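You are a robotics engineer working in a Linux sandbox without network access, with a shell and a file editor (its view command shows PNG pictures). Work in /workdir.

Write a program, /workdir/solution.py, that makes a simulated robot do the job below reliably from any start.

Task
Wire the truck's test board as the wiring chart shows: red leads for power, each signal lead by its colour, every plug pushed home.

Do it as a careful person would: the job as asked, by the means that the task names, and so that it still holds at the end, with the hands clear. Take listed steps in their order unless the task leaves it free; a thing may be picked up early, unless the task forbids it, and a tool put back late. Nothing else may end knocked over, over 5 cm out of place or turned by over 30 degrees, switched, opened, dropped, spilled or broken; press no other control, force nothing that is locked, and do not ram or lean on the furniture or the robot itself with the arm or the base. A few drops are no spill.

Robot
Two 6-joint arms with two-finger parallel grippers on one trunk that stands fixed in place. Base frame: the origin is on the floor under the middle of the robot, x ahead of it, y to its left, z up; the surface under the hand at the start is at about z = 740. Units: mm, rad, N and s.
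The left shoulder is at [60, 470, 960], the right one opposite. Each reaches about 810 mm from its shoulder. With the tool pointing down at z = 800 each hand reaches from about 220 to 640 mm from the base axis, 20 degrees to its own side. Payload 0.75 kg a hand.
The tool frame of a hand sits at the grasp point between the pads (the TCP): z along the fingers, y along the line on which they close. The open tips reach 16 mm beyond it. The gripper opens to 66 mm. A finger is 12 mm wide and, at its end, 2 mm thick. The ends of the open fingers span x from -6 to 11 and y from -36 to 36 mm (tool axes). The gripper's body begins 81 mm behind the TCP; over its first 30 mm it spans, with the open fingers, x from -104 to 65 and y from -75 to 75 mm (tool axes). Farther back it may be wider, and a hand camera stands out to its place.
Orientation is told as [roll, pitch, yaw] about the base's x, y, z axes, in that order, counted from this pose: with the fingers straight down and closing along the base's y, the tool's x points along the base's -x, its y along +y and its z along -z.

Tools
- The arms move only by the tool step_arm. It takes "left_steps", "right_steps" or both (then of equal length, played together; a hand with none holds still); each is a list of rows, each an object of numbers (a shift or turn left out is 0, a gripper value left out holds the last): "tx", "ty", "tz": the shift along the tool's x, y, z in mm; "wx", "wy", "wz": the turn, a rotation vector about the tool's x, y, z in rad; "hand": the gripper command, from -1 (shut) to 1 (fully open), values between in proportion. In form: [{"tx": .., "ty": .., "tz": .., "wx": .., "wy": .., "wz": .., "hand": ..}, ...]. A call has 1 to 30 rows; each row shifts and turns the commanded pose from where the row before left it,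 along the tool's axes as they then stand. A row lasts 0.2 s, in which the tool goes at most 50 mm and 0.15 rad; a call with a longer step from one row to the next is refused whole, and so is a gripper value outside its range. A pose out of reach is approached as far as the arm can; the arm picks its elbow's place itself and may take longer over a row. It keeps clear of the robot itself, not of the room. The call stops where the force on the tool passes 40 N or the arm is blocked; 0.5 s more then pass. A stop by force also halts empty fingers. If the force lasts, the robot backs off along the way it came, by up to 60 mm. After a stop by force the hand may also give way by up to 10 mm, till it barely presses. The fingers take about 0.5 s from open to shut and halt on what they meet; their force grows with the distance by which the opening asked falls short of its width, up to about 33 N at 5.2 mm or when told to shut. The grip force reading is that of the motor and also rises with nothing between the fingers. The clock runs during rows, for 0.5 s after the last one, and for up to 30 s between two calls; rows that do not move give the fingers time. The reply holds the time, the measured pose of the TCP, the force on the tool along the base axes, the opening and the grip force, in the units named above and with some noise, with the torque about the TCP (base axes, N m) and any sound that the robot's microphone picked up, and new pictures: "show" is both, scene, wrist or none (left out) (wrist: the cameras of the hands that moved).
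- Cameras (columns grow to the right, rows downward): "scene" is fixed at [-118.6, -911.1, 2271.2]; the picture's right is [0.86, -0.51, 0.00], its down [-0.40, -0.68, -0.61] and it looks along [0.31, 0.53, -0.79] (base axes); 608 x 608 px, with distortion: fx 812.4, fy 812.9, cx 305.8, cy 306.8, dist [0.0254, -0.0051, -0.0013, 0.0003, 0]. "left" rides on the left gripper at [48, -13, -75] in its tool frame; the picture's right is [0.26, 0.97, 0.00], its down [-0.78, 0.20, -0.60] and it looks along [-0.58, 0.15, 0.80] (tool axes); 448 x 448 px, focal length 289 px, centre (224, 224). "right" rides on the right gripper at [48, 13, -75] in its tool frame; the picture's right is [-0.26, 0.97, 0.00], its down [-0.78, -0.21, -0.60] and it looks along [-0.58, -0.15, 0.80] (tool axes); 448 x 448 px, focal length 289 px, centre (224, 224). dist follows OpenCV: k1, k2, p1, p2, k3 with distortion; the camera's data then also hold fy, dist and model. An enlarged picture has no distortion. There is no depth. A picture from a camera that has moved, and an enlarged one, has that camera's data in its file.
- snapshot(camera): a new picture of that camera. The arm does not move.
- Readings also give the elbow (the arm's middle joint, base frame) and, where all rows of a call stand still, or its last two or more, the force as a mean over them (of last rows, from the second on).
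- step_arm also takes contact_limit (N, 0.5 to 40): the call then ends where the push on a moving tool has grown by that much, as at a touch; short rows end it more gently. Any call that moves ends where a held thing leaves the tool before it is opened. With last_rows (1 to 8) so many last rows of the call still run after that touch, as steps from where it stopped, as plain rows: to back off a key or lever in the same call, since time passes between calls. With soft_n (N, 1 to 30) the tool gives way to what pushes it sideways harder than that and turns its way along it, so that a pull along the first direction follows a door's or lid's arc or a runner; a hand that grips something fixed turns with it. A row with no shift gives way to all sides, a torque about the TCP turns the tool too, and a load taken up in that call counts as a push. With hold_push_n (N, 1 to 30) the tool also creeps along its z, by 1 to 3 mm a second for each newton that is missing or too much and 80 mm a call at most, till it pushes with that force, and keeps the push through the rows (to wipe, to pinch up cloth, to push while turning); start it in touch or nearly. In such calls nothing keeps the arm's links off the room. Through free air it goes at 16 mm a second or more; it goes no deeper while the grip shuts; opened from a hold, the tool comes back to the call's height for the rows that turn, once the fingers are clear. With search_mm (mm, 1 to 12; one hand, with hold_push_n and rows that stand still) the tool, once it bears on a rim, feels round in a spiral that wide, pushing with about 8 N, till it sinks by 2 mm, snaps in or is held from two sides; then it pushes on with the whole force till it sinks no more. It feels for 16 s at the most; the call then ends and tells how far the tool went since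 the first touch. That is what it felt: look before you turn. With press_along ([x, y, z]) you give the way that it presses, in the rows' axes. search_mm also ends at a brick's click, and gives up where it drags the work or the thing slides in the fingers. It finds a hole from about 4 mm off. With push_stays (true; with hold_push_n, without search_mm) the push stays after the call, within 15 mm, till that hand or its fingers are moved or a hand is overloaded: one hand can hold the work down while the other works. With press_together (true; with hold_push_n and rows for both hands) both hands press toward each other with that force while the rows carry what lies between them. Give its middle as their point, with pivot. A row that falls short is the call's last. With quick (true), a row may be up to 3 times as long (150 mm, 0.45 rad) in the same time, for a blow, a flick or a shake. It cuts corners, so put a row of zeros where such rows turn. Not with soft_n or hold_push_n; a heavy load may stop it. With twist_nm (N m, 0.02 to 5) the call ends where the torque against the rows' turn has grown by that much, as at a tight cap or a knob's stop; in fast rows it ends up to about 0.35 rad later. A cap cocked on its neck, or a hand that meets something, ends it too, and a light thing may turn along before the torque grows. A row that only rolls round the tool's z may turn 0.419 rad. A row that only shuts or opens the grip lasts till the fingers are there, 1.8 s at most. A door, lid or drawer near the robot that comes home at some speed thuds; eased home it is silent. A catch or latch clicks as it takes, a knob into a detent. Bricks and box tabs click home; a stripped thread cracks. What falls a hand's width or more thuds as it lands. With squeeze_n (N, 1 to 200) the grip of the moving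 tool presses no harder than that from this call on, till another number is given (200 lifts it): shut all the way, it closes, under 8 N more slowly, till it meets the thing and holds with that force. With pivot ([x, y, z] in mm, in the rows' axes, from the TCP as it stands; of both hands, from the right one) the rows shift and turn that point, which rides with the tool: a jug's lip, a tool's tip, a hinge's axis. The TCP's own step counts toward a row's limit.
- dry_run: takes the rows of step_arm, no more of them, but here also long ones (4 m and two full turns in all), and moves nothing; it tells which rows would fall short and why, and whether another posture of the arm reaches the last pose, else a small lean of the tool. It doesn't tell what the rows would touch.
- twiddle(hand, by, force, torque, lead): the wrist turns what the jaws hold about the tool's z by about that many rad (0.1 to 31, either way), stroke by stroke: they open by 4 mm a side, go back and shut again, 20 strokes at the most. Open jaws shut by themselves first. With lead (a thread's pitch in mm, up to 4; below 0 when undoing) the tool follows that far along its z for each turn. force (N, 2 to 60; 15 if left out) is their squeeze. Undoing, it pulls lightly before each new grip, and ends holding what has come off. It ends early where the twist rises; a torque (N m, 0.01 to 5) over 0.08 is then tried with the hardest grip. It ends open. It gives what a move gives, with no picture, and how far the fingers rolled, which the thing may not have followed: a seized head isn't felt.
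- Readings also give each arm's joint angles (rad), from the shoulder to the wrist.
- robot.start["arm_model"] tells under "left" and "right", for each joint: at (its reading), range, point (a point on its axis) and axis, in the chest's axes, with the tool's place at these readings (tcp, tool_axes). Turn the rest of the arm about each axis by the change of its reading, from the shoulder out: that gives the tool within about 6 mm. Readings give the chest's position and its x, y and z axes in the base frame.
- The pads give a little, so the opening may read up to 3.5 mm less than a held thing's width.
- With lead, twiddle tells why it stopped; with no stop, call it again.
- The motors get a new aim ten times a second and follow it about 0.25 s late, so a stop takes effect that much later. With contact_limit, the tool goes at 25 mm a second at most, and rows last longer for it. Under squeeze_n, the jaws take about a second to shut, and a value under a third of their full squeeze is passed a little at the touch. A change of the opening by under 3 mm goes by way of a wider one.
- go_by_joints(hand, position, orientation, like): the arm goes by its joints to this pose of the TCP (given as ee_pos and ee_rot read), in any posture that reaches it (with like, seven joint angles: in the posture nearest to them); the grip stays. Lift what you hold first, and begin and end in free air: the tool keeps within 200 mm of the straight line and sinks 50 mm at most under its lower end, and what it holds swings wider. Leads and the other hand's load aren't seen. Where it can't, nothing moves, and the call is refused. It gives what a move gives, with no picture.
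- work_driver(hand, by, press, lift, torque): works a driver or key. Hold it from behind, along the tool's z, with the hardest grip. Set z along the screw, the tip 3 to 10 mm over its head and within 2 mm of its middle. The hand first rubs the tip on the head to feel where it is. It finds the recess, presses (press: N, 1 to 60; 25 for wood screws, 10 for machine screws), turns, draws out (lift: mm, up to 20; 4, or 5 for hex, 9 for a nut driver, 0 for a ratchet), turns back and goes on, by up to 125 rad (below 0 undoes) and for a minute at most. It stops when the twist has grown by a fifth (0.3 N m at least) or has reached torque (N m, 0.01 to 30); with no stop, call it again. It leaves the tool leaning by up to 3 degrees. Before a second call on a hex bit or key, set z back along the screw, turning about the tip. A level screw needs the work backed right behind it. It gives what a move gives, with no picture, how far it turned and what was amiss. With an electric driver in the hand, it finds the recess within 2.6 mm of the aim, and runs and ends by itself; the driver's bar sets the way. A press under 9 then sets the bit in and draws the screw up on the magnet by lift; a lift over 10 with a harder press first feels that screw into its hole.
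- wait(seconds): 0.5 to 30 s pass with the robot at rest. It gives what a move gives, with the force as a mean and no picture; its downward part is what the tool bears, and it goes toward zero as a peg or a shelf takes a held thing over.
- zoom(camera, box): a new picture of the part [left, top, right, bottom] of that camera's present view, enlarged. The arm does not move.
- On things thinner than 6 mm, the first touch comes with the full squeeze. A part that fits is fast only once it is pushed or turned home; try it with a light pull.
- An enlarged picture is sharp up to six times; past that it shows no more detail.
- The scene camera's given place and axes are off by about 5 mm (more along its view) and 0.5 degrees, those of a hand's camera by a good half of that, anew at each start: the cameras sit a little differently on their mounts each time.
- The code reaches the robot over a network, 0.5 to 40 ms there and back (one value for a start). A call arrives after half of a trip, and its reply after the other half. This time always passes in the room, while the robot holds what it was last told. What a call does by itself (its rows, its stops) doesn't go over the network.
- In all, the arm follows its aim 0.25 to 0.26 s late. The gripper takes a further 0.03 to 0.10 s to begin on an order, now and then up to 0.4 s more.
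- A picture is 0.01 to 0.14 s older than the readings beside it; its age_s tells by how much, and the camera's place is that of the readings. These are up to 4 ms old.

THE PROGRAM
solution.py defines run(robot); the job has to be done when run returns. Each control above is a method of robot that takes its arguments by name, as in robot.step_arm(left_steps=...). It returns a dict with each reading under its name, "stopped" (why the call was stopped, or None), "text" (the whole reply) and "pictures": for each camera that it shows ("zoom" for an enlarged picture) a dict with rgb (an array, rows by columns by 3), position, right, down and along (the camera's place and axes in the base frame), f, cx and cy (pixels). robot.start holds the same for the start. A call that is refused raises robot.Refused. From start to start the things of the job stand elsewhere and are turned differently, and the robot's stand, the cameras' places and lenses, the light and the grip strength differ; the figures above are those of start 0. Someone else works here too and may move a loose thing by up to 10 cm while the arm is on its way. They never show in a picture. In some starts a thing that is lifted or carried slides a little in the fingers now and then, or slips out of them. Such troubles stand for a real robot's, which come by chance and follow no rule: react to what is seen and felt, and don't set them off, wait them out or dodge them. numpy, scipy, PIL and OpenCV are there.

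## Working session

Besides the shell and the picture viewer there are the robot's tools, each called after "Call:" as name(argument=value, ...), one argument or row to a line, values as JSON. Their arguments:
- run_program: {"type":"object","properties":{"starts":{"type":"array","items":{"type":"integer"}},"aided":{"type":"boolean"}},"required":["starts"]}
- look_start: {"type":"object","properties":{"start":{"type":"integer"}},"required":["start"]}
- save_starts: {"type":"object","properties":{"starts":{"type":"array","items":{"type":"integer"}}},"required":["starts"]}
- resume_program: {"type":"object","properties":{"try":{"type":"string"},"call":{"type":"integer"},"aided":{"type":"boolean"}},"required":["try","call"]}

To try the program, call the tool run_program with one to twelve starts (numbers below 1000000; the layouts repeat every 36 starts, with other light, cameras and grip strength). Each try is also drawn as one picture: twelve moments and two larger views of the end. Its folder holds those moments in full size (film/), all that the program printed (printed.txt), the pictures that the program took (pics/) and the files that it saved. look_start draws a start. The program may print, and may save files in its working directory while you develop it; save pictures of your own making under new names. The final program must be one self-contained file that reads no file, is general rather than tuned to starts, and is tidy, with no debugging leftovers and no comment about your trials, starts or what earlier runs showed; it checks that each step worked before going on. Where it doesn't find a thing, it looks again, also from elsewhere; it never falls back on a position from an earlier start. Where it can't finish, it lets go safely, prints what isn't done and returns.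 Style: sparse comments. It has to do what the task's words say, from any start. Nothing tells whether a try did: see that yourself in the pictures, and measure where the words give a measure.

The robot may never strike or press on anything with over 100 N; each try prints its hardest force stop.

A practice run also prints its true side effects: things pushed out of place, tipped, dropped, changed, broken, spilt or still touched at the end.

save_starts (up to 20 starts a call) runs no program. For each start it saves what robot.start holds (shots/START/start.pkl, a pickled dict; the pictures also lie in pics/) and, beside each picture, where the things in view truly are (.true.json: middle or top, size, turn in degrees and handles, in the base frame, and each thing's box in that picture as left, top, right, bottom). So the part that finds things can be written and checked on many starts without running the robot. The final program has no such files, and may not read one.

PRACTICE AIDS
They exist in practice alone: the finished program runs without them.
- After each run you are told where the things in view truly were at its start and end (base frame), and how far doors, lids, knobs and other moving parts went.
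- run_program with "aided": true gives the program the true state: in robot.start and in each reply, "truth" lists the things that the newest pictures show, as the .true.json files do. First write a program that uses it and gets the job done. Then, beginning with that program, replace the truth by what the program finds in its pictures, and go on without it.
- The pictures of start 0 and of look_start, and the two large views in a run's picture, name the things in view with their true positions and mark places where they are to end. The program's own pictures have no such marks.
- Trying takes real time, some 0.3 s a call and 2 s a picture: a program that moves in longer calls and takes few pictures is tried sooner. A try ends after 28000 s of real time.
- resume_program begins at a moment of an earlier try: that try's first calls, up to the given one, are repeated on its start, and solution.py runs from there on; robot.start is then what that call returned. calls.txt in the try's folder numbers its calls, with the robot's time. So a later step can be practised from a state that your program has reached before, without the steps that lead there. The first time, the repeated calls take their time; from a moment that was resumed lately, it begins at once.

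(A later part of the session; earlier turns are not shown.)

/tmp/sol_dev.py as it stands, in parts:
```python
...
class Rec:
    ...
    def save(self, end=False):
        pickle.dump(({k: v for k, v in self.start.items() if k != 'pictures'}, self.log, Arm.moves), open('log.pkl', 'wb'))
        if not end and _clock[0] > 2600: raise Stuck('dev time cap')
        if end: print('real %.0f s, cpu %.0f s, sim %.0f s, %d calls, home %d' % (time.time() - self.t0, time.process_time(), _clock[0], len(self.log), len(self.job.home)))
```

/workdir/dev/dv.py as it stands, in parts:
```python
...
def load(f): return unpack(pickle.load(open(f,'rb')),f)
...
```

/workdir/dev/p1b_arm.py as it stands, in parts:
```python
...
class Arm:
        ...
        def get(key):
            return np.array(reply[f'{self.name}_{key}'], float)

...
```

Call:
run_program(
  starts=[965808,127839,614754,474496,776192,294143,814561,241748,446558,288301,546122,596457],
)

```text
start 965808: the program ran to its end; ended at 1138 s after 723 calls; force stops 0; side effects: none; picture: runs/039_start965808/film.png
truly, at the start (base frame, mm): red power lead middle [377.0, 409.0, 743.0]; power plug middle [472.0, 414.0, 744.0], turned -100.0 degrees; power plug middle [465.0, 373.0, 744.0], turned -100.0 degrees; red power lead middle [420.0, 231.0, 747.0]; power plug middle [511.0, 257.0, 744.0], turned -91.0 degrees; power plug middle [511.0, 215.0, 744.0], turned -91.0 degrees; red power lead middle [360.0, 258.0, 743.0]; power plug middle [447.0, 218.0, 744.0], turned -127.0 degrees; power plug middle [421.0, 185.0, 744.0], turned -127.0 degrees; red power lead middle [393.0, 137.0, 743.0]; power plug middle [487.0, 153.0, 744.0], turned -93.0 degrees; power plug middle [485.0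, 111.0, 744.0], turned -93.0 degrees; red power lead middle [385.0, 54.0, 743.0]; power plug middle [479.0, 67.0, 744.0], turned -95.0 degrees; power plug middle [475.0, 25.0, 744.0], turned -95.0 degrees; black signal lead middle [413.0, -182.0, 742.0]
truly, at the end (base frame, mm): red power lead middle [437.0, 326.0, 758.0]; power plug middle [524.0, 389.0, 772.0], turned -90.0 degrees; power plug middle [524.0, 263.0, 772.0], turned -90.0 degrees; red power lead middle [434.0, 258.0, 766.0]; power plug middle [524.0, 305.0, 772.0], turned -90.0 degrees; power plug middle [524.0, 221.0, 772.0], turned -90.0 degrees; red power lead middle [442.0, 263.0, 758.0]; power plug middle [524.0, 347.0, 772.0], turned -90.0 degrees; power plug middle [524.0, 179.0, 772.0], turned -90.0 degrees; red power lead middle [434.0, 95.0, 758.0]; power plug middle [524.0, 137.0, 772.0], turned -90.0 degrees; power plug middle [524.0, 53.0, 772.0], turned -90.0 degrees; red power lead middle [434.0, 54.0, 759.0]; power plug middle [524.0, 95.0, 772.0], turned -90.0 degrees; power plug middle [525.0, 11.0, 772.0], turned -90.0 degrees; black signal lead middle [443.0, -110.0, 756.0]

start 127839: the program ran to its end; ended at 1109 s after 712 calls; force stops 0; side effects: none; picture: runs/039_start127839/film.png
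truly, at the start (base frame, mm): red power lead middle [277.0, 383.0, 743.0]; power plug middle [372.0, 375.0, 744.0], turned -108.0 degrees; power plug middle [359.0, 335.0, 744.0], turned -108.0 degrees; red power lead middle [411.0, 299.0, 743.0]; power plug middle [485.0, 360.0, 744.0], turned -63.0 degrees; power plug middle [503.0, 322.0, 744.0], turned -63.0 degrees; red power lead middle [419.0, 248.0, 743.0]; power plug middle [513.0, 276.0, 744.0], turned -110.0 degrees; power plug middle [498.0, 237.0, 744.0], turned -110.0 degrees; red power lead middle [377.0, 152.0, 743.0]; power plug middle [470.0, 134.0, 744.0], turned -114.0 degrees; power plug middle [453.0, 95.0, 744.0], turned -114.0 degrees; red power lead middle [338.0, 54.0, 743.0]; power plug middle [433.0, 48.0, 744.0], turned -107.0 degrees; power plug middle [421.0, 7.0, 745.0], turned -107.0 degrees; black signal lead middle [290.0, -194.0, 742.0]
truly, at the end (base frame, mm): red power lead middle [441.0, 264.0, 762.0]; power plug middle [524.0, 347.0, 772.0], turned -90.0 degrees; power plug middle [524.0, 179.0, 772.0], turned -90.0 degrees; red power lead middle [437.0, 326.0, 758.0]; power plug middle [524.0, 389.0, 772.0], turned -90.0 degrees; power plug middle [524.0, 263.0, 772.0], turned -90.0 degrees; red power lead middle [441.0, 28.0, 759.0]; power plug middle [524.0, 95.0, 772.0], turned -90.0 degrees; power plug middle [525.0, 11.0, 772.0], turned -90.0 degrees; red power lead middle [434.0, 263.0, 758.0]; power plug middle [524.0, 305.0, 772.0], turned -90.0 degrees; power plug middle [524.0, 221.0, 772.0], turned -90.0 degrees; red power lead middle [434.0, 95.0, 757.0]; power plug middle [524.0, 137.0, 772.0], turned -90.0 degrees; power plug middle [524.0, 53.0, 772.0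], turned -90.0 degrees; black signal lead middle [437.0, -95.0, 757.0]

start 614754: the program ran to its end; ended at 1423 s after 829 calls; force stops 0; side effects: none; picture: runs/039_start614754/film.png
truly, at the start (base frame, mm): red power lead middle [306.0, 342.0, 745.0]; power plug middle [400.0, 359.0, 745.0], turned -93.0 degrees; power plug middle [398.0, 317.0, 745.0], turned -92.0 degrees; red power lead middle [369.0, 334.0, 743.0]; power plug middle [460.0, 307.0, 744.0], turned -118.0 degrees; power plug middle [440.0, 270.0, 744.0], turned -119.0 degrees; red power lead middle [263.0, 184.0, 743.0]; power plug middle [358.0, 172.0, 744.0], turned -110.0 degrees; power plug middle [343.0, 133.0, 744.0], turned -110.0 degrees; red power lead middle [254.0, 82.0, 743.0]; power plug middle [349.0, 91.0, 744.0], turned -98.0 degrees; power plug middle [343.0, 49.0, 744.0], turned -98.0 degrees; red power lead middle [353.0, -22.0, 745.0]; power plug middle [446.0, -44.0, 745.0], turned -117.0 degrees; power plug middle [427.0, -82.0, 744.0], turned -116.0 degrees; black signal lead middle [347.0, -335.0, 743.0]
truly, at the end (base frame, mm): red power lead middle [384.0, 1.0, 759.0]; power plug middle [474.0, 45.0, 772.0], turned -90.0 degrees; power plug middle [475.0, -39.0, 772.0], turned -90.0 degrees; red power lead middle [387.0, 276.0, 758.0]; power plug middle [475.0, 339.0, 772.0], turned -90.0 degrees; power plug middle [475.0, 213.0, 772.0], turned -90.0 degrees; red power lead middle [391.0, 213.0, 760.0]; power plug middle [475.0, 297.0, 772.0], turned -90.0 degrees; power plug middle [475.0, 129.0, 772.0], turned -90.0 degrees; red power lead middle [383.0, 214.0, 761.0]; power plug middle [475.0, 255.0, 772.0], turned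 -90.0 degrees; power plug middle [475.0, 171.0, 772.0], turned -90.0 degrees; red power lead middle [410.0, 8.0, 770.0]; power plug middle [474.0, 87.0, 772.0], turned -90.0 degrees; power plug middle [475.0, 3.0, 772.0], turned -90.0 degrees; black signal lead middle [394.0, -137.0, 765.0]

start 474496: the program ran to its end; ended at 1189 s after 758 calls; force stops 0; side effects: none; picture: runs/039_start474496/film.png
truly, at the start (base frame, mm): red power lead middle [441.0, 329.0, 743.0]; power plug middle [508.0, 299.0, 744.0], turned -95.0 degrees; power plug middle [505.0, 257.0, 744.0], turned -95.0 degrees; red power lead middle [343.0, 248.0, 743.0]; power plug middle [410.0, 316.0, 744.0], turned -57.0 degrees; power plug middle [432.0, 280.0, 744.0], turned -57.0 degrees; red power lead middle [399.0, 186.0, 743.0]; power plug middle [490.0, 198.0, 744.0], turned -89.0 degrees; power plug middle [491.0, 156.0, 744.0], turned -89.0 degrees; red power lead middle [340.0, 130.0, 743.0]; power plug middle [432.0, 152.0, 744.0], turned -90.0 degrees; power plug middle [432.0, 110.0, 744.0], turned -90.0 degrees; red power lead middle [331.0, -3.0, 743.0]; power plug middle [414.0, 43.0, 744.0], turned -74.0 degrees; power plug middle [426.0, 2.0, 744.0], turned -74.0 degrees; black signal lead middle [324.0, -233.0, 743.0]
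truly, at the end (base frame, mm): red power lead middle [443.0, 346.0, 759.0]; power plug middle [524.0, 389.0, 772.0], turned -90.0 degrees; power plug middle [525.0, 263.0, 772.0], turned -90.0 degrees; red power lead middle [434.0, 264.0, 757.0]; power plug middle [525.0, 305.0, 772.0], turned -90.0 degrees; power plug middle [525.0, 221.0, 772.0], turned -90.0 degrees; red power lead middle [441.0, 268.0, 763.0]; power plug middle [525.0, 347.0, 772.0], turned -90.0 degrees; power plug middle [525.0, 179.0, 772.0], turned -90.0 degrees; red power lead middle [434.0, 94.0, 760.0]; power plug middle [525.0, 137.0, 772.0], turned -90.0 degrees; power plug middle [525.0, 53.0, 772.0], turned -90.0 degrees; red power lead middle [434.0, 53.0, 758.0]; power plug middle [525.0, 95.0, 772.0], turned -90.0 degrees; power plug middle [525.0, 11.0, 772.0], turned -90.0 degrees; black signal lead middle [437.0, -97.0, 758.0]

start 776192: the program ran to its end; ended at 1155 s after 696 calls; force stops 1, the hardest at 40 N; side effects: none; picture: runs/039_start776192/film.png
truly, at the start (base frame, mm): red power lead middle [359.0, 399.0, 743.0]; power plug middle [454.0, 401.0, 744.0], turned -102.0 degrees; power plug middle [445.0, 360.0, 744.0], turned -102.0 degrees; red power lead middle [355.0, 281.0, 743.0]; power plug middle [445.0, 269.0, 744.0], turned -101.0 degrees; power plug middle [437.0, 228.0, 744.0], turned -101.0 degrees; red power lead middle [282.0, 196.0, 743.0]; power plug middle [366.0, 240.0, 744.0], turned -75.0 degrees; power plug middle [377.0, 199.0, 744.0], turned -75.0 degrees; red power lead middle [357.0, 39.0, 743.0]; power plug middle [453.0, 39.0, 744.0], turned -103.0 degrees; power plug middle [443.0, -2.0, 744.0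], turned -103.0 degrees; red power lead middle [353.0, 121.0, 743.0]; power plug middle [435.0, 169.0, 744.0], turned -73.0 degrees; power plug middle [447.0, 129.0, 744.0], turned -73.0 degrees; black signal lead middle [351.0, -263.0, 742.0]
truly, at the end (base frame, mm): red power lead middle [386.0, 326.0, 759.0]; power plug middle [475.0, 389.0, 772.0], turned -90.0 degrees; power plug middle [475.0, 263.0, 772.0], turned -90.0 degrees; red power lead middle [386.0, 275.0, 758.0]; power plug middle [475.0, 305.0, 772.0], turned -90.0 degrees; power plug middle [475.0, 221.0, 772.0], turned -90.0 degrees; red power lead middle [384.0, 95.0, 759.0]; power plug middle [475.0, 137.0, 772.0], turned -90.0 degrees; power plug middle [474.0, 53.0, 772.0], turned -90.0 degrees; red power lead middle [384.0, 54.0, 758.0]; power plug middle [475.0, 95.0, 772.0], turned -90.0 degrees; power plug middle [475.0, 11.0, 772.0], turned -90.0 degrees; red power lead middle [391.0, 263.0, 762.0]; power plug middle [475.0, 347.0, 772.0], turned -90.0 degrees; power plug middle [475.0, 179.0, 772.0], turned -90.0 degrees; black signal lead middle [395.0, -84.0, 765.0]

start 294143: the program ran to its end; ended at 1142 s after 712 calls; force stops 0; side effects: none; picture: runs/039_start294143/film.png
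truly, at the start (base frame, mm): red power lead middle [366.0, 397.0, 743.0]; power plug middle [451.0, 440.0, 744.0], turned -76.0 degrees; power plug middle [461.0, 400.0, 744.0], turned -76.0 degrees; red power lead middle [474.0, 281.0, 743.0]; power plug middle [547.0, 254.0, 744.0], turned -95.0 degrees; power plug middle [543.0, 212.0, 744.0], turned -95.0 degrees; red power lead middle [353.0, 217.0, 743.0]; power plug middle [427.0, 278.0, 744.0], turned -64.0 degrees; power plug middle [446.0, 240.0, 744.0], turned -64.0 degrees; red power lead middle [366.0, 145.0, 743.0]; power plug middle [448.0, 193.0, 744.0], turned -73.0 degrees; power plug middle [461.0, 153.0, 744.0], turned -73.0 degrees; red power lead middle [474.0, 82.0, 743.0]; power plug middle [546.0, 144.0, 744.0], turned -62.0 degrees; power plug middle [565.0, 107.0, 744.0], turned -62.0 degrees; black signal lead middle [273.0, -130.0, 742.0]
truly, at the end (base frame, mm): red power lead middle [486.0, 376.0, 760.0]; power plug middle [575.0, 439.0, 772.0], turned -90.0 degrees; power plug middle [575.0, 313.0, 772.0], turned -90.0 degrees; red power lead middle [495.0, 324.0, 757.0]; power plug middle [574.0, 397.0, 772.0], turned -90.0 degrees; power plug middle [575.0, 229.0, 772.0], turned -90.0 degrees; red power lead middle [484.0, 313.0, 758.0]; power plug middle [575.0, 355.0, 772.0], turned -90.0 degrees; power plug middle [574.0, 271.0, 772.0], turned -90.0 degrees; red power lead middle [484.0, 145.0, 758.0]; power plug middle [575.0, 187.0, 772.0], turned -90.0 degrees; power plug middle [575.0, 103.0, 772.0], turned -90.0 degrees; red power lead middle [484.0, 103.0, 759.0]; power plug middle [575.0, 145.0, 772.0], turned -90.0 degrees; black signal plug middle [577.0,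 19.0, 772.0], turned -90.0 degrees; purple signal lead middle [484.0, -51.0, 756.0]

start 814561: the program ran to its end; ended at 1237 s after 781 calls; force stops 2, the hardest at 40 N; side effects: none; picture: runs/039_start814561/film.png
truly, at the start (base frame, mm): red power lead middle [392.0, 327.0, 743.0]; power plug middle [486.0, 341.0, 744.0], turned -94.0 degrees; red power lead middle [421.0, 227.0, 743.0]; power plug middle [513.0, 250.0, 744.0], turned -89.0 degrees; power plug middle [514.0, 208.0, 744.0], turned -89.0 degrees; red power lead middle [459.0, 120.0, 743.0]; power plug middle [554.0, 124.0, 744.0], turned -100.0 degrees; power plug middle [546.0, 82.0, 744.0], turned -100.0 degrees; red power lead middle [450.0, 36.0, 743.0]; power plug middle [545.0, 31.0, 744.0], turned -106.0 degrees; power plug middle [534.0, -10.0, 744.0], turned -106.0 degrees; red power lead middle [458.0, -93.0, 743.0]; power plug middle [546.0, -58.0, 744.0], turned -81.0 degrees; power plug middle [552.0, -100.0, 744.0], turned -81.0 degrees; black signal lead middle [341.0, -266.0, 742.0]; black signal plug middle [435.0, -297.0, 745.0], turned -121.0 degrees
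truly, at the end (base frame, mm): red power lead middle [491.0, 164.0, 762.0]; power plug middle [574.0, 247.0, 772.0], turned -90.0 degrees; power plug middle [574.0, 79.0, 772.0], turned -90.0 degrees; red power lead middle [487.0, 226.0, 757.0]; power plug middle [574.0, 289.0, 772.0], turned -90.0 degrees; power plug middle [574.0, 163.0, 772.0], turned -90.0 degrees; red power lead middle [484.0, 163.0, 758.0]; power plug middle [574.0, 205.0, 772.0], turned -90.0 degrees; power plug middle [574.0, 121.0, 772.0], turned -90.0 degrees; red power lead middle [484.0, -5.0, 758.0]; power plug middle [574.0, 37.0, 771.0], turned -90.0 degrees; power plug middle [575.0, -47.0, 772.0], turned -90.0 degrees; red power lead middle [484.0, -47.0, 759.0]; power plug middle [574.0, -5.0, 773.0], turned -90.0 degrees; black signal lead middle [487.0, -193.0, 756.0]; black signal plug middle [578.0, -257.0, 772.0], turned -90.0 degrees

start 241748: the program ran to its end; ended at 1193 s after 737 calls; force stops 1, the hardest at 40 N; side effects: none; picture: runs/039_start241748/film.png
truly, at the start (base frame, mm): red power lead middle [440.0, 352.0, 743.0]; power plug middle [523.0, 398.0, 744.0], turned -74.0 degrees; power plug middle [535.0, 358.0, 744.0], turned -74.0 degrees; red power lead middle [315.0, 213.0, 743.0]; power plug middle [403.0, 249.0, 744.0], turned -81.0 degrees; power plug middle [410.0, 208.0, 744.0], turned -81.0 degrees; red power lead middle [421.0, 176.0, 743.0]; power plug middle [516.0, 197.0, 744.0], turned -98.0 degrees; power plug middle [511.0, 155.0, 744.0], turned -98.0 degrees; red power lead middle [465.0, 33.0, 743.0]; power plug middle [546.0, 82.0, 744.0], turned -71.0 degrees; power plug middle [559.0, 43.0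, 744.0], turned -71.0 degrees; red power lead middle [342.0, -28.0, 743.0]; power plug middle [436.0, -14.0, 744.0], turned -94.0 degrees; power plug middle [433.0, -56.0, 744.0], turned -94.0 degrees; black signal lead middle [420.0, -264.0, 742.0]
truly, at the end (base frame, mm): red power lead middle [487.0, 276.0, 758.0]; power plug middle [575.0, 339.0, 772.0], turned -90.0 degrees; power plug middle [575.0, 213.0, 772.0], turned -90.0 degrees; red power lead middle [484.0, 212.0, 758.0]; power plug middle [574.0, 255.0, 772.0], turned -90.0 degrees; power plug middle [575.0, 171.0, 772.0], turned -90.0 degrees; red power lead middle [491.0, 210.0, 762.0]; power plug middle [575.0, 297.0, 772.0], turned -90.0 degrees; power plug middle [575.0, 129.0, 772.0], turned -90.0 degrees; red power lead middle [484.0, 47.0, 759.0]; power plug middle [574.0, 87.0, 772.0], turned -90.0 degrees; power plug middle [574.0, 4.0, 773.0], turned -93.0 degrees; red power lead middle [483.0, 2.0, 761.0]; power plug middle [573.0, 44.0, 773.0], turned -88.0 degrees; black signal lead middle [495.0, -154.0, 758.0]; black signal plug middle [577.0, -207.0, 772.0], turned -90.0 degrees

start 446558: the program ran to its end; ended at 1097 s after 693 calls; force stops 0; side effects: none; picture: runs/039_start446558/film.png
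truly, at the start (base frame, mm): red power lead middle [249.0, 310.0, 743.0]; power plug middle [342.0, 331.0, 744.0], turned -90.0 degrees; power plug middle [342.0, 289.0, 744.0], turned -90.0 degrees; red power lead middle [356.0, 309.0, 745.0]; power plug middle [448.0, 285.0, 744.0], turned -90.0 degrees; red power lead middle [326.0, 231.0, 743.0]; power plug middle [421.0, 236.0, 744.0], turned -100.0 degrees; power plug middle [414.0, 195.0, 744.0], turned -100.0 degrees; red power lead middle [319.0, 139.0, 744.0]; power plug middle [414.0, 141.0, 745.0], turned -102.0 degrees; power plug middle [406.0, 103.0, 745.0], turned -99.0 degrees; red power lead middle [391.0, 145.0, 743.0]; power plug middle [477.0, 184.0, 744.0], turned -81.0 degrees; power plug middle [487.0, 142.0, 744.0], turned -77.0 degrees; black signal lead middle [289.0, -259.0, 742.0]; black signal plug middle [370.0, -202.0, 745.0], turned -67.0 degrees
truly, at the end (base frame, mm): red power lead middle [441.0, 263.0, 762.0]; power plug middle [525.0, 347.0, 772.0], turned -90.0 degrees; power plug middle [525.0, 179.0, 772.0], turned -90.0 degrees; red power lead middle [436.0, 328.0, 762.0]; power plug middle [525.0, 389.0, 772.0], turned -90.0 degrees; power plug middle [525.0, 263.0, 772.0], turned -90.0 degrees; red power lead middle [434.0, 262.0, 758.0]; power plug middle [525.0, 305.0, 772.0], turned -90.0 degrees; power plug middle [525.0, 221.0, 772.0], turned -90.0 degrees; red power lead middle [434.0, 53.0, 759.0]; power plug middle [524.0, 95.0, 772.0], turned -90.0 degrees; power plug middle [524.0, 11.0, 773.0], turned -90.0 degrees; red power lead middle [434.0, 94.0, 759.0]; power plug middle [524.0, 137.0, 772.0], turned -90.0 degrees; power plug middle [525.0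, 53.0, 772.0], turned -90.0 degrees; black signal lead middle [437.0, -96.0, 759.0]

start 288301: the program ran to its end; ended at 1135 s after 725 calls; force stops 1, the hardest at 40 N; side effects: none; picture: runs/039_start288301/film.png
truly, at the start (base frame, mm): red power lead middle [405.0, 267.0, 743.0]; power plug middle [489.0, 312.0, 744.0], turned -75.0 degrees; power plug middle [500.0, 271.0, 744.0], turned -75.0 degrees; red power lead middle [472.0, 150.0, 743.0]; power plug middle [539.0, 123.0, 744.0], turned -91.0 degrees; power plug middle [539.0, 81.0, 744.0], turned -91.0 degrees; red power lead middle [370.0, 87.0, 743.0]; power plug middle [454.0, 131.0, 744.0], turned -75.0 degrees; power plug middle [465.0, 91.0, 744.0], turned -75.0 degrees; red power lead middle [399.0, 11.0, 743.0]; power plug middle [490.0, 38.0, 744.0], turned -86.0 degrees; power plug middle [493.0, -4.0, 744.0], turned -86.0 degrees; red power lead middle [365.0, -86.0, 743.0]; power plug middle [452.0, -49.0, 744.0], turned -80.0 degrees; power plug middle [460.0, -90.0, 744.0], turned -80.0 degrees; black signal lead middle [366.0, -335.0, 743.0]
truly, at the end (base frame, mm): red power lead middle [487.0, 226.0, 758.0]; power plug middle [574.0, 289.0, 772.0], turned -90.0 degrees; power plug middle [574.0, 163.0, 772.0], turned -90.0 degrees; red power lead middle [496.0, 195.0, 757.0]; power plug middle [574.0, 205.0, 772.0], turned -90.0 degrees; power plug middle [574.0, 121.0, 771.0], turned -90.0 degrees; red power lead middle [491.0, 164.0, 760.0]; power plug middle [574.0, 247.0, 772.0], turned -90.0 degrees; power plug middle [574.0, 79.0, 772.0], turned -90.0 degrees; red power lead middle [484.0, -5.0, 759.0]; power plug middle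 [574.0, 37.0, 772.0], turned -90.0 degrees; power plug middle [574.0, -47.0, 771.0], turned -90.0 degrees; red power lead middle [484.0, -47.0, 758.0]; power plug middle [575.0, -5.0, 772.0], turned -90.0 degrees; power plug middle [575.0, -89.0, 772.0], turned -90.0 degrees; black signal lead middle [487.0, -192.0, 755.0]

start 546122: the program ran to its end; ended at 947 s after 619 calls; force stops 0; side effects: none; picture: runs/039_start546122/film.png
truly, at the start (base frame, mm): red power lead middle [332.0, 303.0, 743.0]; power plug middle [416.0, 349.0, 744.0], turned -74.0 degrees; power plug middle [427.0, 309.0, 744.0], turned -74.0 degrees; red power lead middle [475.0, 191.0, 743.0]; power plug middle [545.0, 199.0, 744.0], turned -61.0 degrees; power plug middle [565.0, 162.0, 744.0], turned -61.0 degrees; red power lead middle [328.0, 140.0, 744.0]; power plug middle [411.0, 176.0, 744.0], turned -82.0 degrees; power plug middle [426.0, 142.0, 744.0], turned -80.0 degrees; red power lead middle [323.0, 88.0, 744.0]; power plug middle [413.0, 75.0, 745.0], turned -114.0 degrees; power plug middle [407.0, 37.0, 745.0], turned -112.0 degrees; red power lead middle [433.0, 36.0, 743.0]; power plug middle [525.0, 58.0, 744.0], turned -89.0 degrees; power plug middle [526.0, 16.0, 744.0], turned -89.0 degrees; black signal lead middle [459.0, -177.0, 742.0]
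truly, at the end (base frame, mm): red power lead middle [487.0, 276.0, 758.0]; power plug middle [574.0, 339.0, 772.0], turned -90.0 degrees; power plug middle [574.0, 213.0, 772.0], turned -90.0 degrees; red power lead middle [496.0, 225.0, 758.0]; power plug middle [574.0, 297.0, 772.0], turned -90.0 degrees; power plug middle [574.0, 129.0, 772.0], turned -90.0 degrees; red power lead middle [484.0, 213.0, 759.0]; power plug middle [574.0, 255.0, 772.0], turned -90.0 degrees; power plug middle [574.0, 171.0, 772.0], turned -90.0 degrees; red power lead middle [484.0, 4.0, 760.0]; power plug middle [574.0, 45.0, 773.0], turned -90.0 degrees; power plug middle [575.0, -39.0, 772.0], turned -90.0 degrees; red power lead middle [484.0, 46.0, 758.0]; power plug middle [574.0, 87.0, 772.0], turned -90.0 degrees; power plug middle [574.0, 4.0, 772.0], turned -92.0 degrees; black signal lead middle [487.0, -143.0, 757.0]

start 596457: the program ran to its end; ended at 1398 s after 863 calls; force stops 3, the hardest at 59 N; side effects: none; picture: runs/039_start596457/film.png
truly, at the start (base frame, mm): red power lead middle [416.0, 279.0, 743.0]; power plug middle [485.0, 292.0, 744.0], turned -57.0 degrees; power plug middle [508.0, 257.0, 744.0], turned -57.0 degrees; red power lead middle [268.0, 244.0, 743.0]; power plug middle [360.0, 270.0, 744.0], turned -87.0 degrees; power plug middle [362.0, 228.0, 744.0], turned -87.0 degrees; red power lead middle [310.0, 179.0, 743.0]; power plug middle [405.0, 185.0, 744.0], turned -99.0 degrees; power plug middle [398.0, 143.0, 744.0], turned -99.0 degrees; red power lead middle [346.0, 80.0, 743.0]; power plug middle [441.0, 79.0, 744.0], turned -103.0 degrees; power plug middle [432.0, 39.0, 744.0],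 turned -103.0 degrees; red power lead middle [363.0, -155.0, 743.0]; power plug middle [445.0, -107.0, 744.0], turned -73.0 degrees; power plug middle [457.0, -147.0, 744.0], turned -73.0 degrees; black signal lead middle [274.0, -255.0, 742.0]
truly, at the end (base frame, mm): red power lead middle [443.0, 295.0, 757.0]; power plug middle [525.0, 339.0, 772.0], turned -90.0 degrees; power plug middle [525.0, 213.0, 772.0], turned -90.0 degrees; red power lead middle [435.0, -2.0, 758.0]; power plug middle [525.0, 45.0, 772.0], turned -90.0 degrees; power plug middle [524.0, -39.0, 772.0], turned -90.0 degrees; red power lead middle [442.0, 213.0, 758.0]; power plug middle [525.0, 297.0, 772.0], turned -90.0 degrees; power plug middle [525.0, 129.0, 772.0], turned -90.0 degrees; red power lead middle [434.0, 214.0, 758.0]; power plug middle [525.0, 255.0, 772.0], turned -90.0 degrees; power plug middle [525.0, 171.0, 772.0], turned -90.0 degrees; red power lead middle [434.0, 45.0, 759.0]; power plug middle [524.0, 87.0, 772.0], turned -90.0 degrees; power plug middle [525.0, 3.0, 772.0], turned -90.0 degrees; black signal lead middle [469.0, -133.0, 767.0]
```

```bash
cd /workdir; cmp solution.py final_038.py && echo same; ls runs | tail -30; cat dev/last.py; cat dev/seq.py; cat dev/odd.py
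```

```text
same
033_start888235
033_start939250
033_start963382
035_start393394
036_start393394
037_start393394
038_start189175
038_start252849
038_start272593
038_start427139
038_start483176
038_start744435
038_start750606
038_start78528
038_start891964
038_start900642
038_start962501
038_start986626
039_start127839
039_start241748
039_start288301
039_start294143
039_start446558
039_start474496
039_start546122
039_start596457
039_start614754
039_start776192
039_start814561
039_start965808
import sys, glob
from PIL import Image, ImageDraw
run, n = sys.argv[1], int(sys.argv[2]); cols = int(sys.argv[3]) if len(sys.argv) > 3 else 4
W = int(sys.argv[4]) if len(sys.argv) > 4 else 448
fs = []
for d in sorted(glob.glob(run)):
    fs += sorted(glob.glob(d + '/pics/*.png'), key=lambda f: int(f.split('/')[-1].split('_')[0]))[-n:]
m = Image.new('RGB', (W * cols, W * ((len(fs) + cols - 1) // cols)))
for i, f in enumerate(fs):
    im = Image.open(f).convert('RGB').resize((W, W), Image.LANCZOS)
    ImageDraw.Draw(im).text((3, W - 14), f.split('/')[1][9:] + ' ' + f.split('/')[-1], fill=(255, 0, 0))
    m.paste(im, ((i % cols) * W, (i // cols) * W))
m.save('out/m.png')
import glob, json, sys
def kind(j):
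    f=j['f']
    return 'w' if f<300 else 'I' if f<445 and f>400 else 's' if 515<f<545 else 'H' if 670<f<690 else 'C' if 750<f<770 else '?'
def seq(d):
    fs=sorted(glob.glob(d+'/pics/*.json'),key=lambda f:int(f.split('/')[-1].split('_')[0]))[11:]
    return fs,''.join(kind(json.load(open(f))) for f in fs)
if __name__=='__main__':
  for d in sorted(glob.glob(sys.argv[1])):
    fs,s=seq(d)
    t=s.replace('wCHwH','.').replace('ss',' ')
    print(d.split('start')[1],'grasps',s.count('C'),'|',t)
import sys,re; sys.path.insert(0,'/workdir/dev')
from seq import *
from PIL import Image, ImageDraw
rows=[]
for d in sorted(glob.glob(sys.argv[1])):
    fs,q=seq(d)
    for m in re.finditer(r'wC[wH]*',q):
        if re.fullmatch(r'wCHwH+',m[0]) : continue
        a,b=m.span(); idx=[a,a+1,min(a+2,b-1),b-1]+[k for k in range(b,len(q)) if q[k]=='s'][:2]
        rows.append([(d.split('start')[1]+' '+m[0][:12],fs[k]) for k in idx])
rows=rows[int(sys.argv[2]):int(sys.argv[3])] if len(sys.argv)>2 else rows
W=270; m=Image.new('RGB',(W*6,W*len(rows))); print(len(rows))
for r,row in enumerate(rows):
    for c,(t,f) in enumerate(row):
        im=Image.open(f[:-5]+'.png').convert('RGB').rotate(180).resize((W,W),Image.LANCZOS); ImageDraw.Draw(im).text((3,W-12),t+' '+f.split('/')[-1][:-10],fill=(255,0,0)); m.paste(im,(W*c,W*r))
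m.save('/workdir/out/m.png')
```

```bash
cd /workdir; python3 dev/seq.py 'runs/039_*'; cat > dev/lastI.py <<'E'
import sys, glob, json
from PIL import Image, ImageDraw
ds = sorted(glob.glob(sys.argv[1]))[int(sys.argv[2]):int(sys.argv[3])]
W=400
m = Image.new('RGB', (W*4, W*len(ds)))
for r,d in enumerate(ds):
    fs = sorted(glob.glob(d+'/pics/*.json'), key=lambda f:int(f.split('/')[-1].split('_')[0]))
    fs = [f for f in fs if 400<json.load(open(f)).get('f',0)<445][-4:]
    for c,f in enumerate(fs):
        im = Image.open(f[:-5]+'.png').convert('RGB').rotate(180).resize((W,W),Image.LANCZOS)
        ImageDraw.Draw(im).text((3,W-14), d.split('start')[1]+' '+f.split('/')[-1], fill=(255,0,0))
        m.paste(im,(c*W,r*W))
m.save(sys.argv[4])
E
python3 dev/lastI.py 'runs/039_*' 0 4 out/a1.png; python3 dev/lastI.py 'runs/039_*' 4 8 out/a2.png; python3 dev/lastI.py 'runs/039_*' 8 12 out/a3.png; for d in runs/039_*; do echo $d; cat $d/printed.txt; done; ls runs/039_start241748
```

```text
127839 grasps 20 |    w  . . . . w  . . . . w  w . . w w . . w w  . . . . . . w  .H .IIII
241748 grasps 21 |    . . . . w . . w . . w . . w w . .H w . . w  w . . w wC . . w  . .IIII
288301 grasps 20 |    w . . . . w . . w  .HH w . w . . w . . w . . w .H . w  . . . .IIII
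294143 grasps 20 |    . . . . . . w  . . w  . . w  .H . w w  . .H w  w  . . . . w  . .IIII
446558 grasps 20 |    w . . . . w . . . . . . w  w  . . w w . . w . . w  . . w . .IIII
474496 grasps 20 |    .HH . w . . . . w  . . w . . w  w . . w  w . w . w w  . w . . . w . .IIII
546122 grasps 20 |    . . . . . . w  . . w . . w . . w . . . . . . w . .IIII
596457 grasps 22 |    . . w  . . . . w . w . w w  . . w w  . . w . . w w w  w  . .HHH w  . . w  . .IIIIwCwCIIII
614754 grasps 22 |    w . . . wCH . . . w w w  . . w  w w .wHwH . w w  w  . .H . . w  . . w . . w  . .IIIIwCIIII
776192 grasps 20 |    w . . . . . . . . w  . . w w  w . . w  .  . w . . w . . w  . .IIII
814561 grasps 20 |    . . . .H w . . w . . w w . . w w  .HHH . w  w  . . w . . . . w  w . .IIII
965808 grasps 21 |    w . . w . . w . . w . . w  . . . w  . . . . w  . . w  . . w . .IIII
runs/039_start127839
runs/039_start241748
runs/039_start288301
runs/039_start294143
runs/039_start446558
runs/039_start474496
runs/039_start546122
runs/039_start596457
runs/039_start614754
runs/039_start776192
runs/039_start814561
runs/039_start965808
calls.txt
film
film.png
pics
printed.txt
solution.py
```

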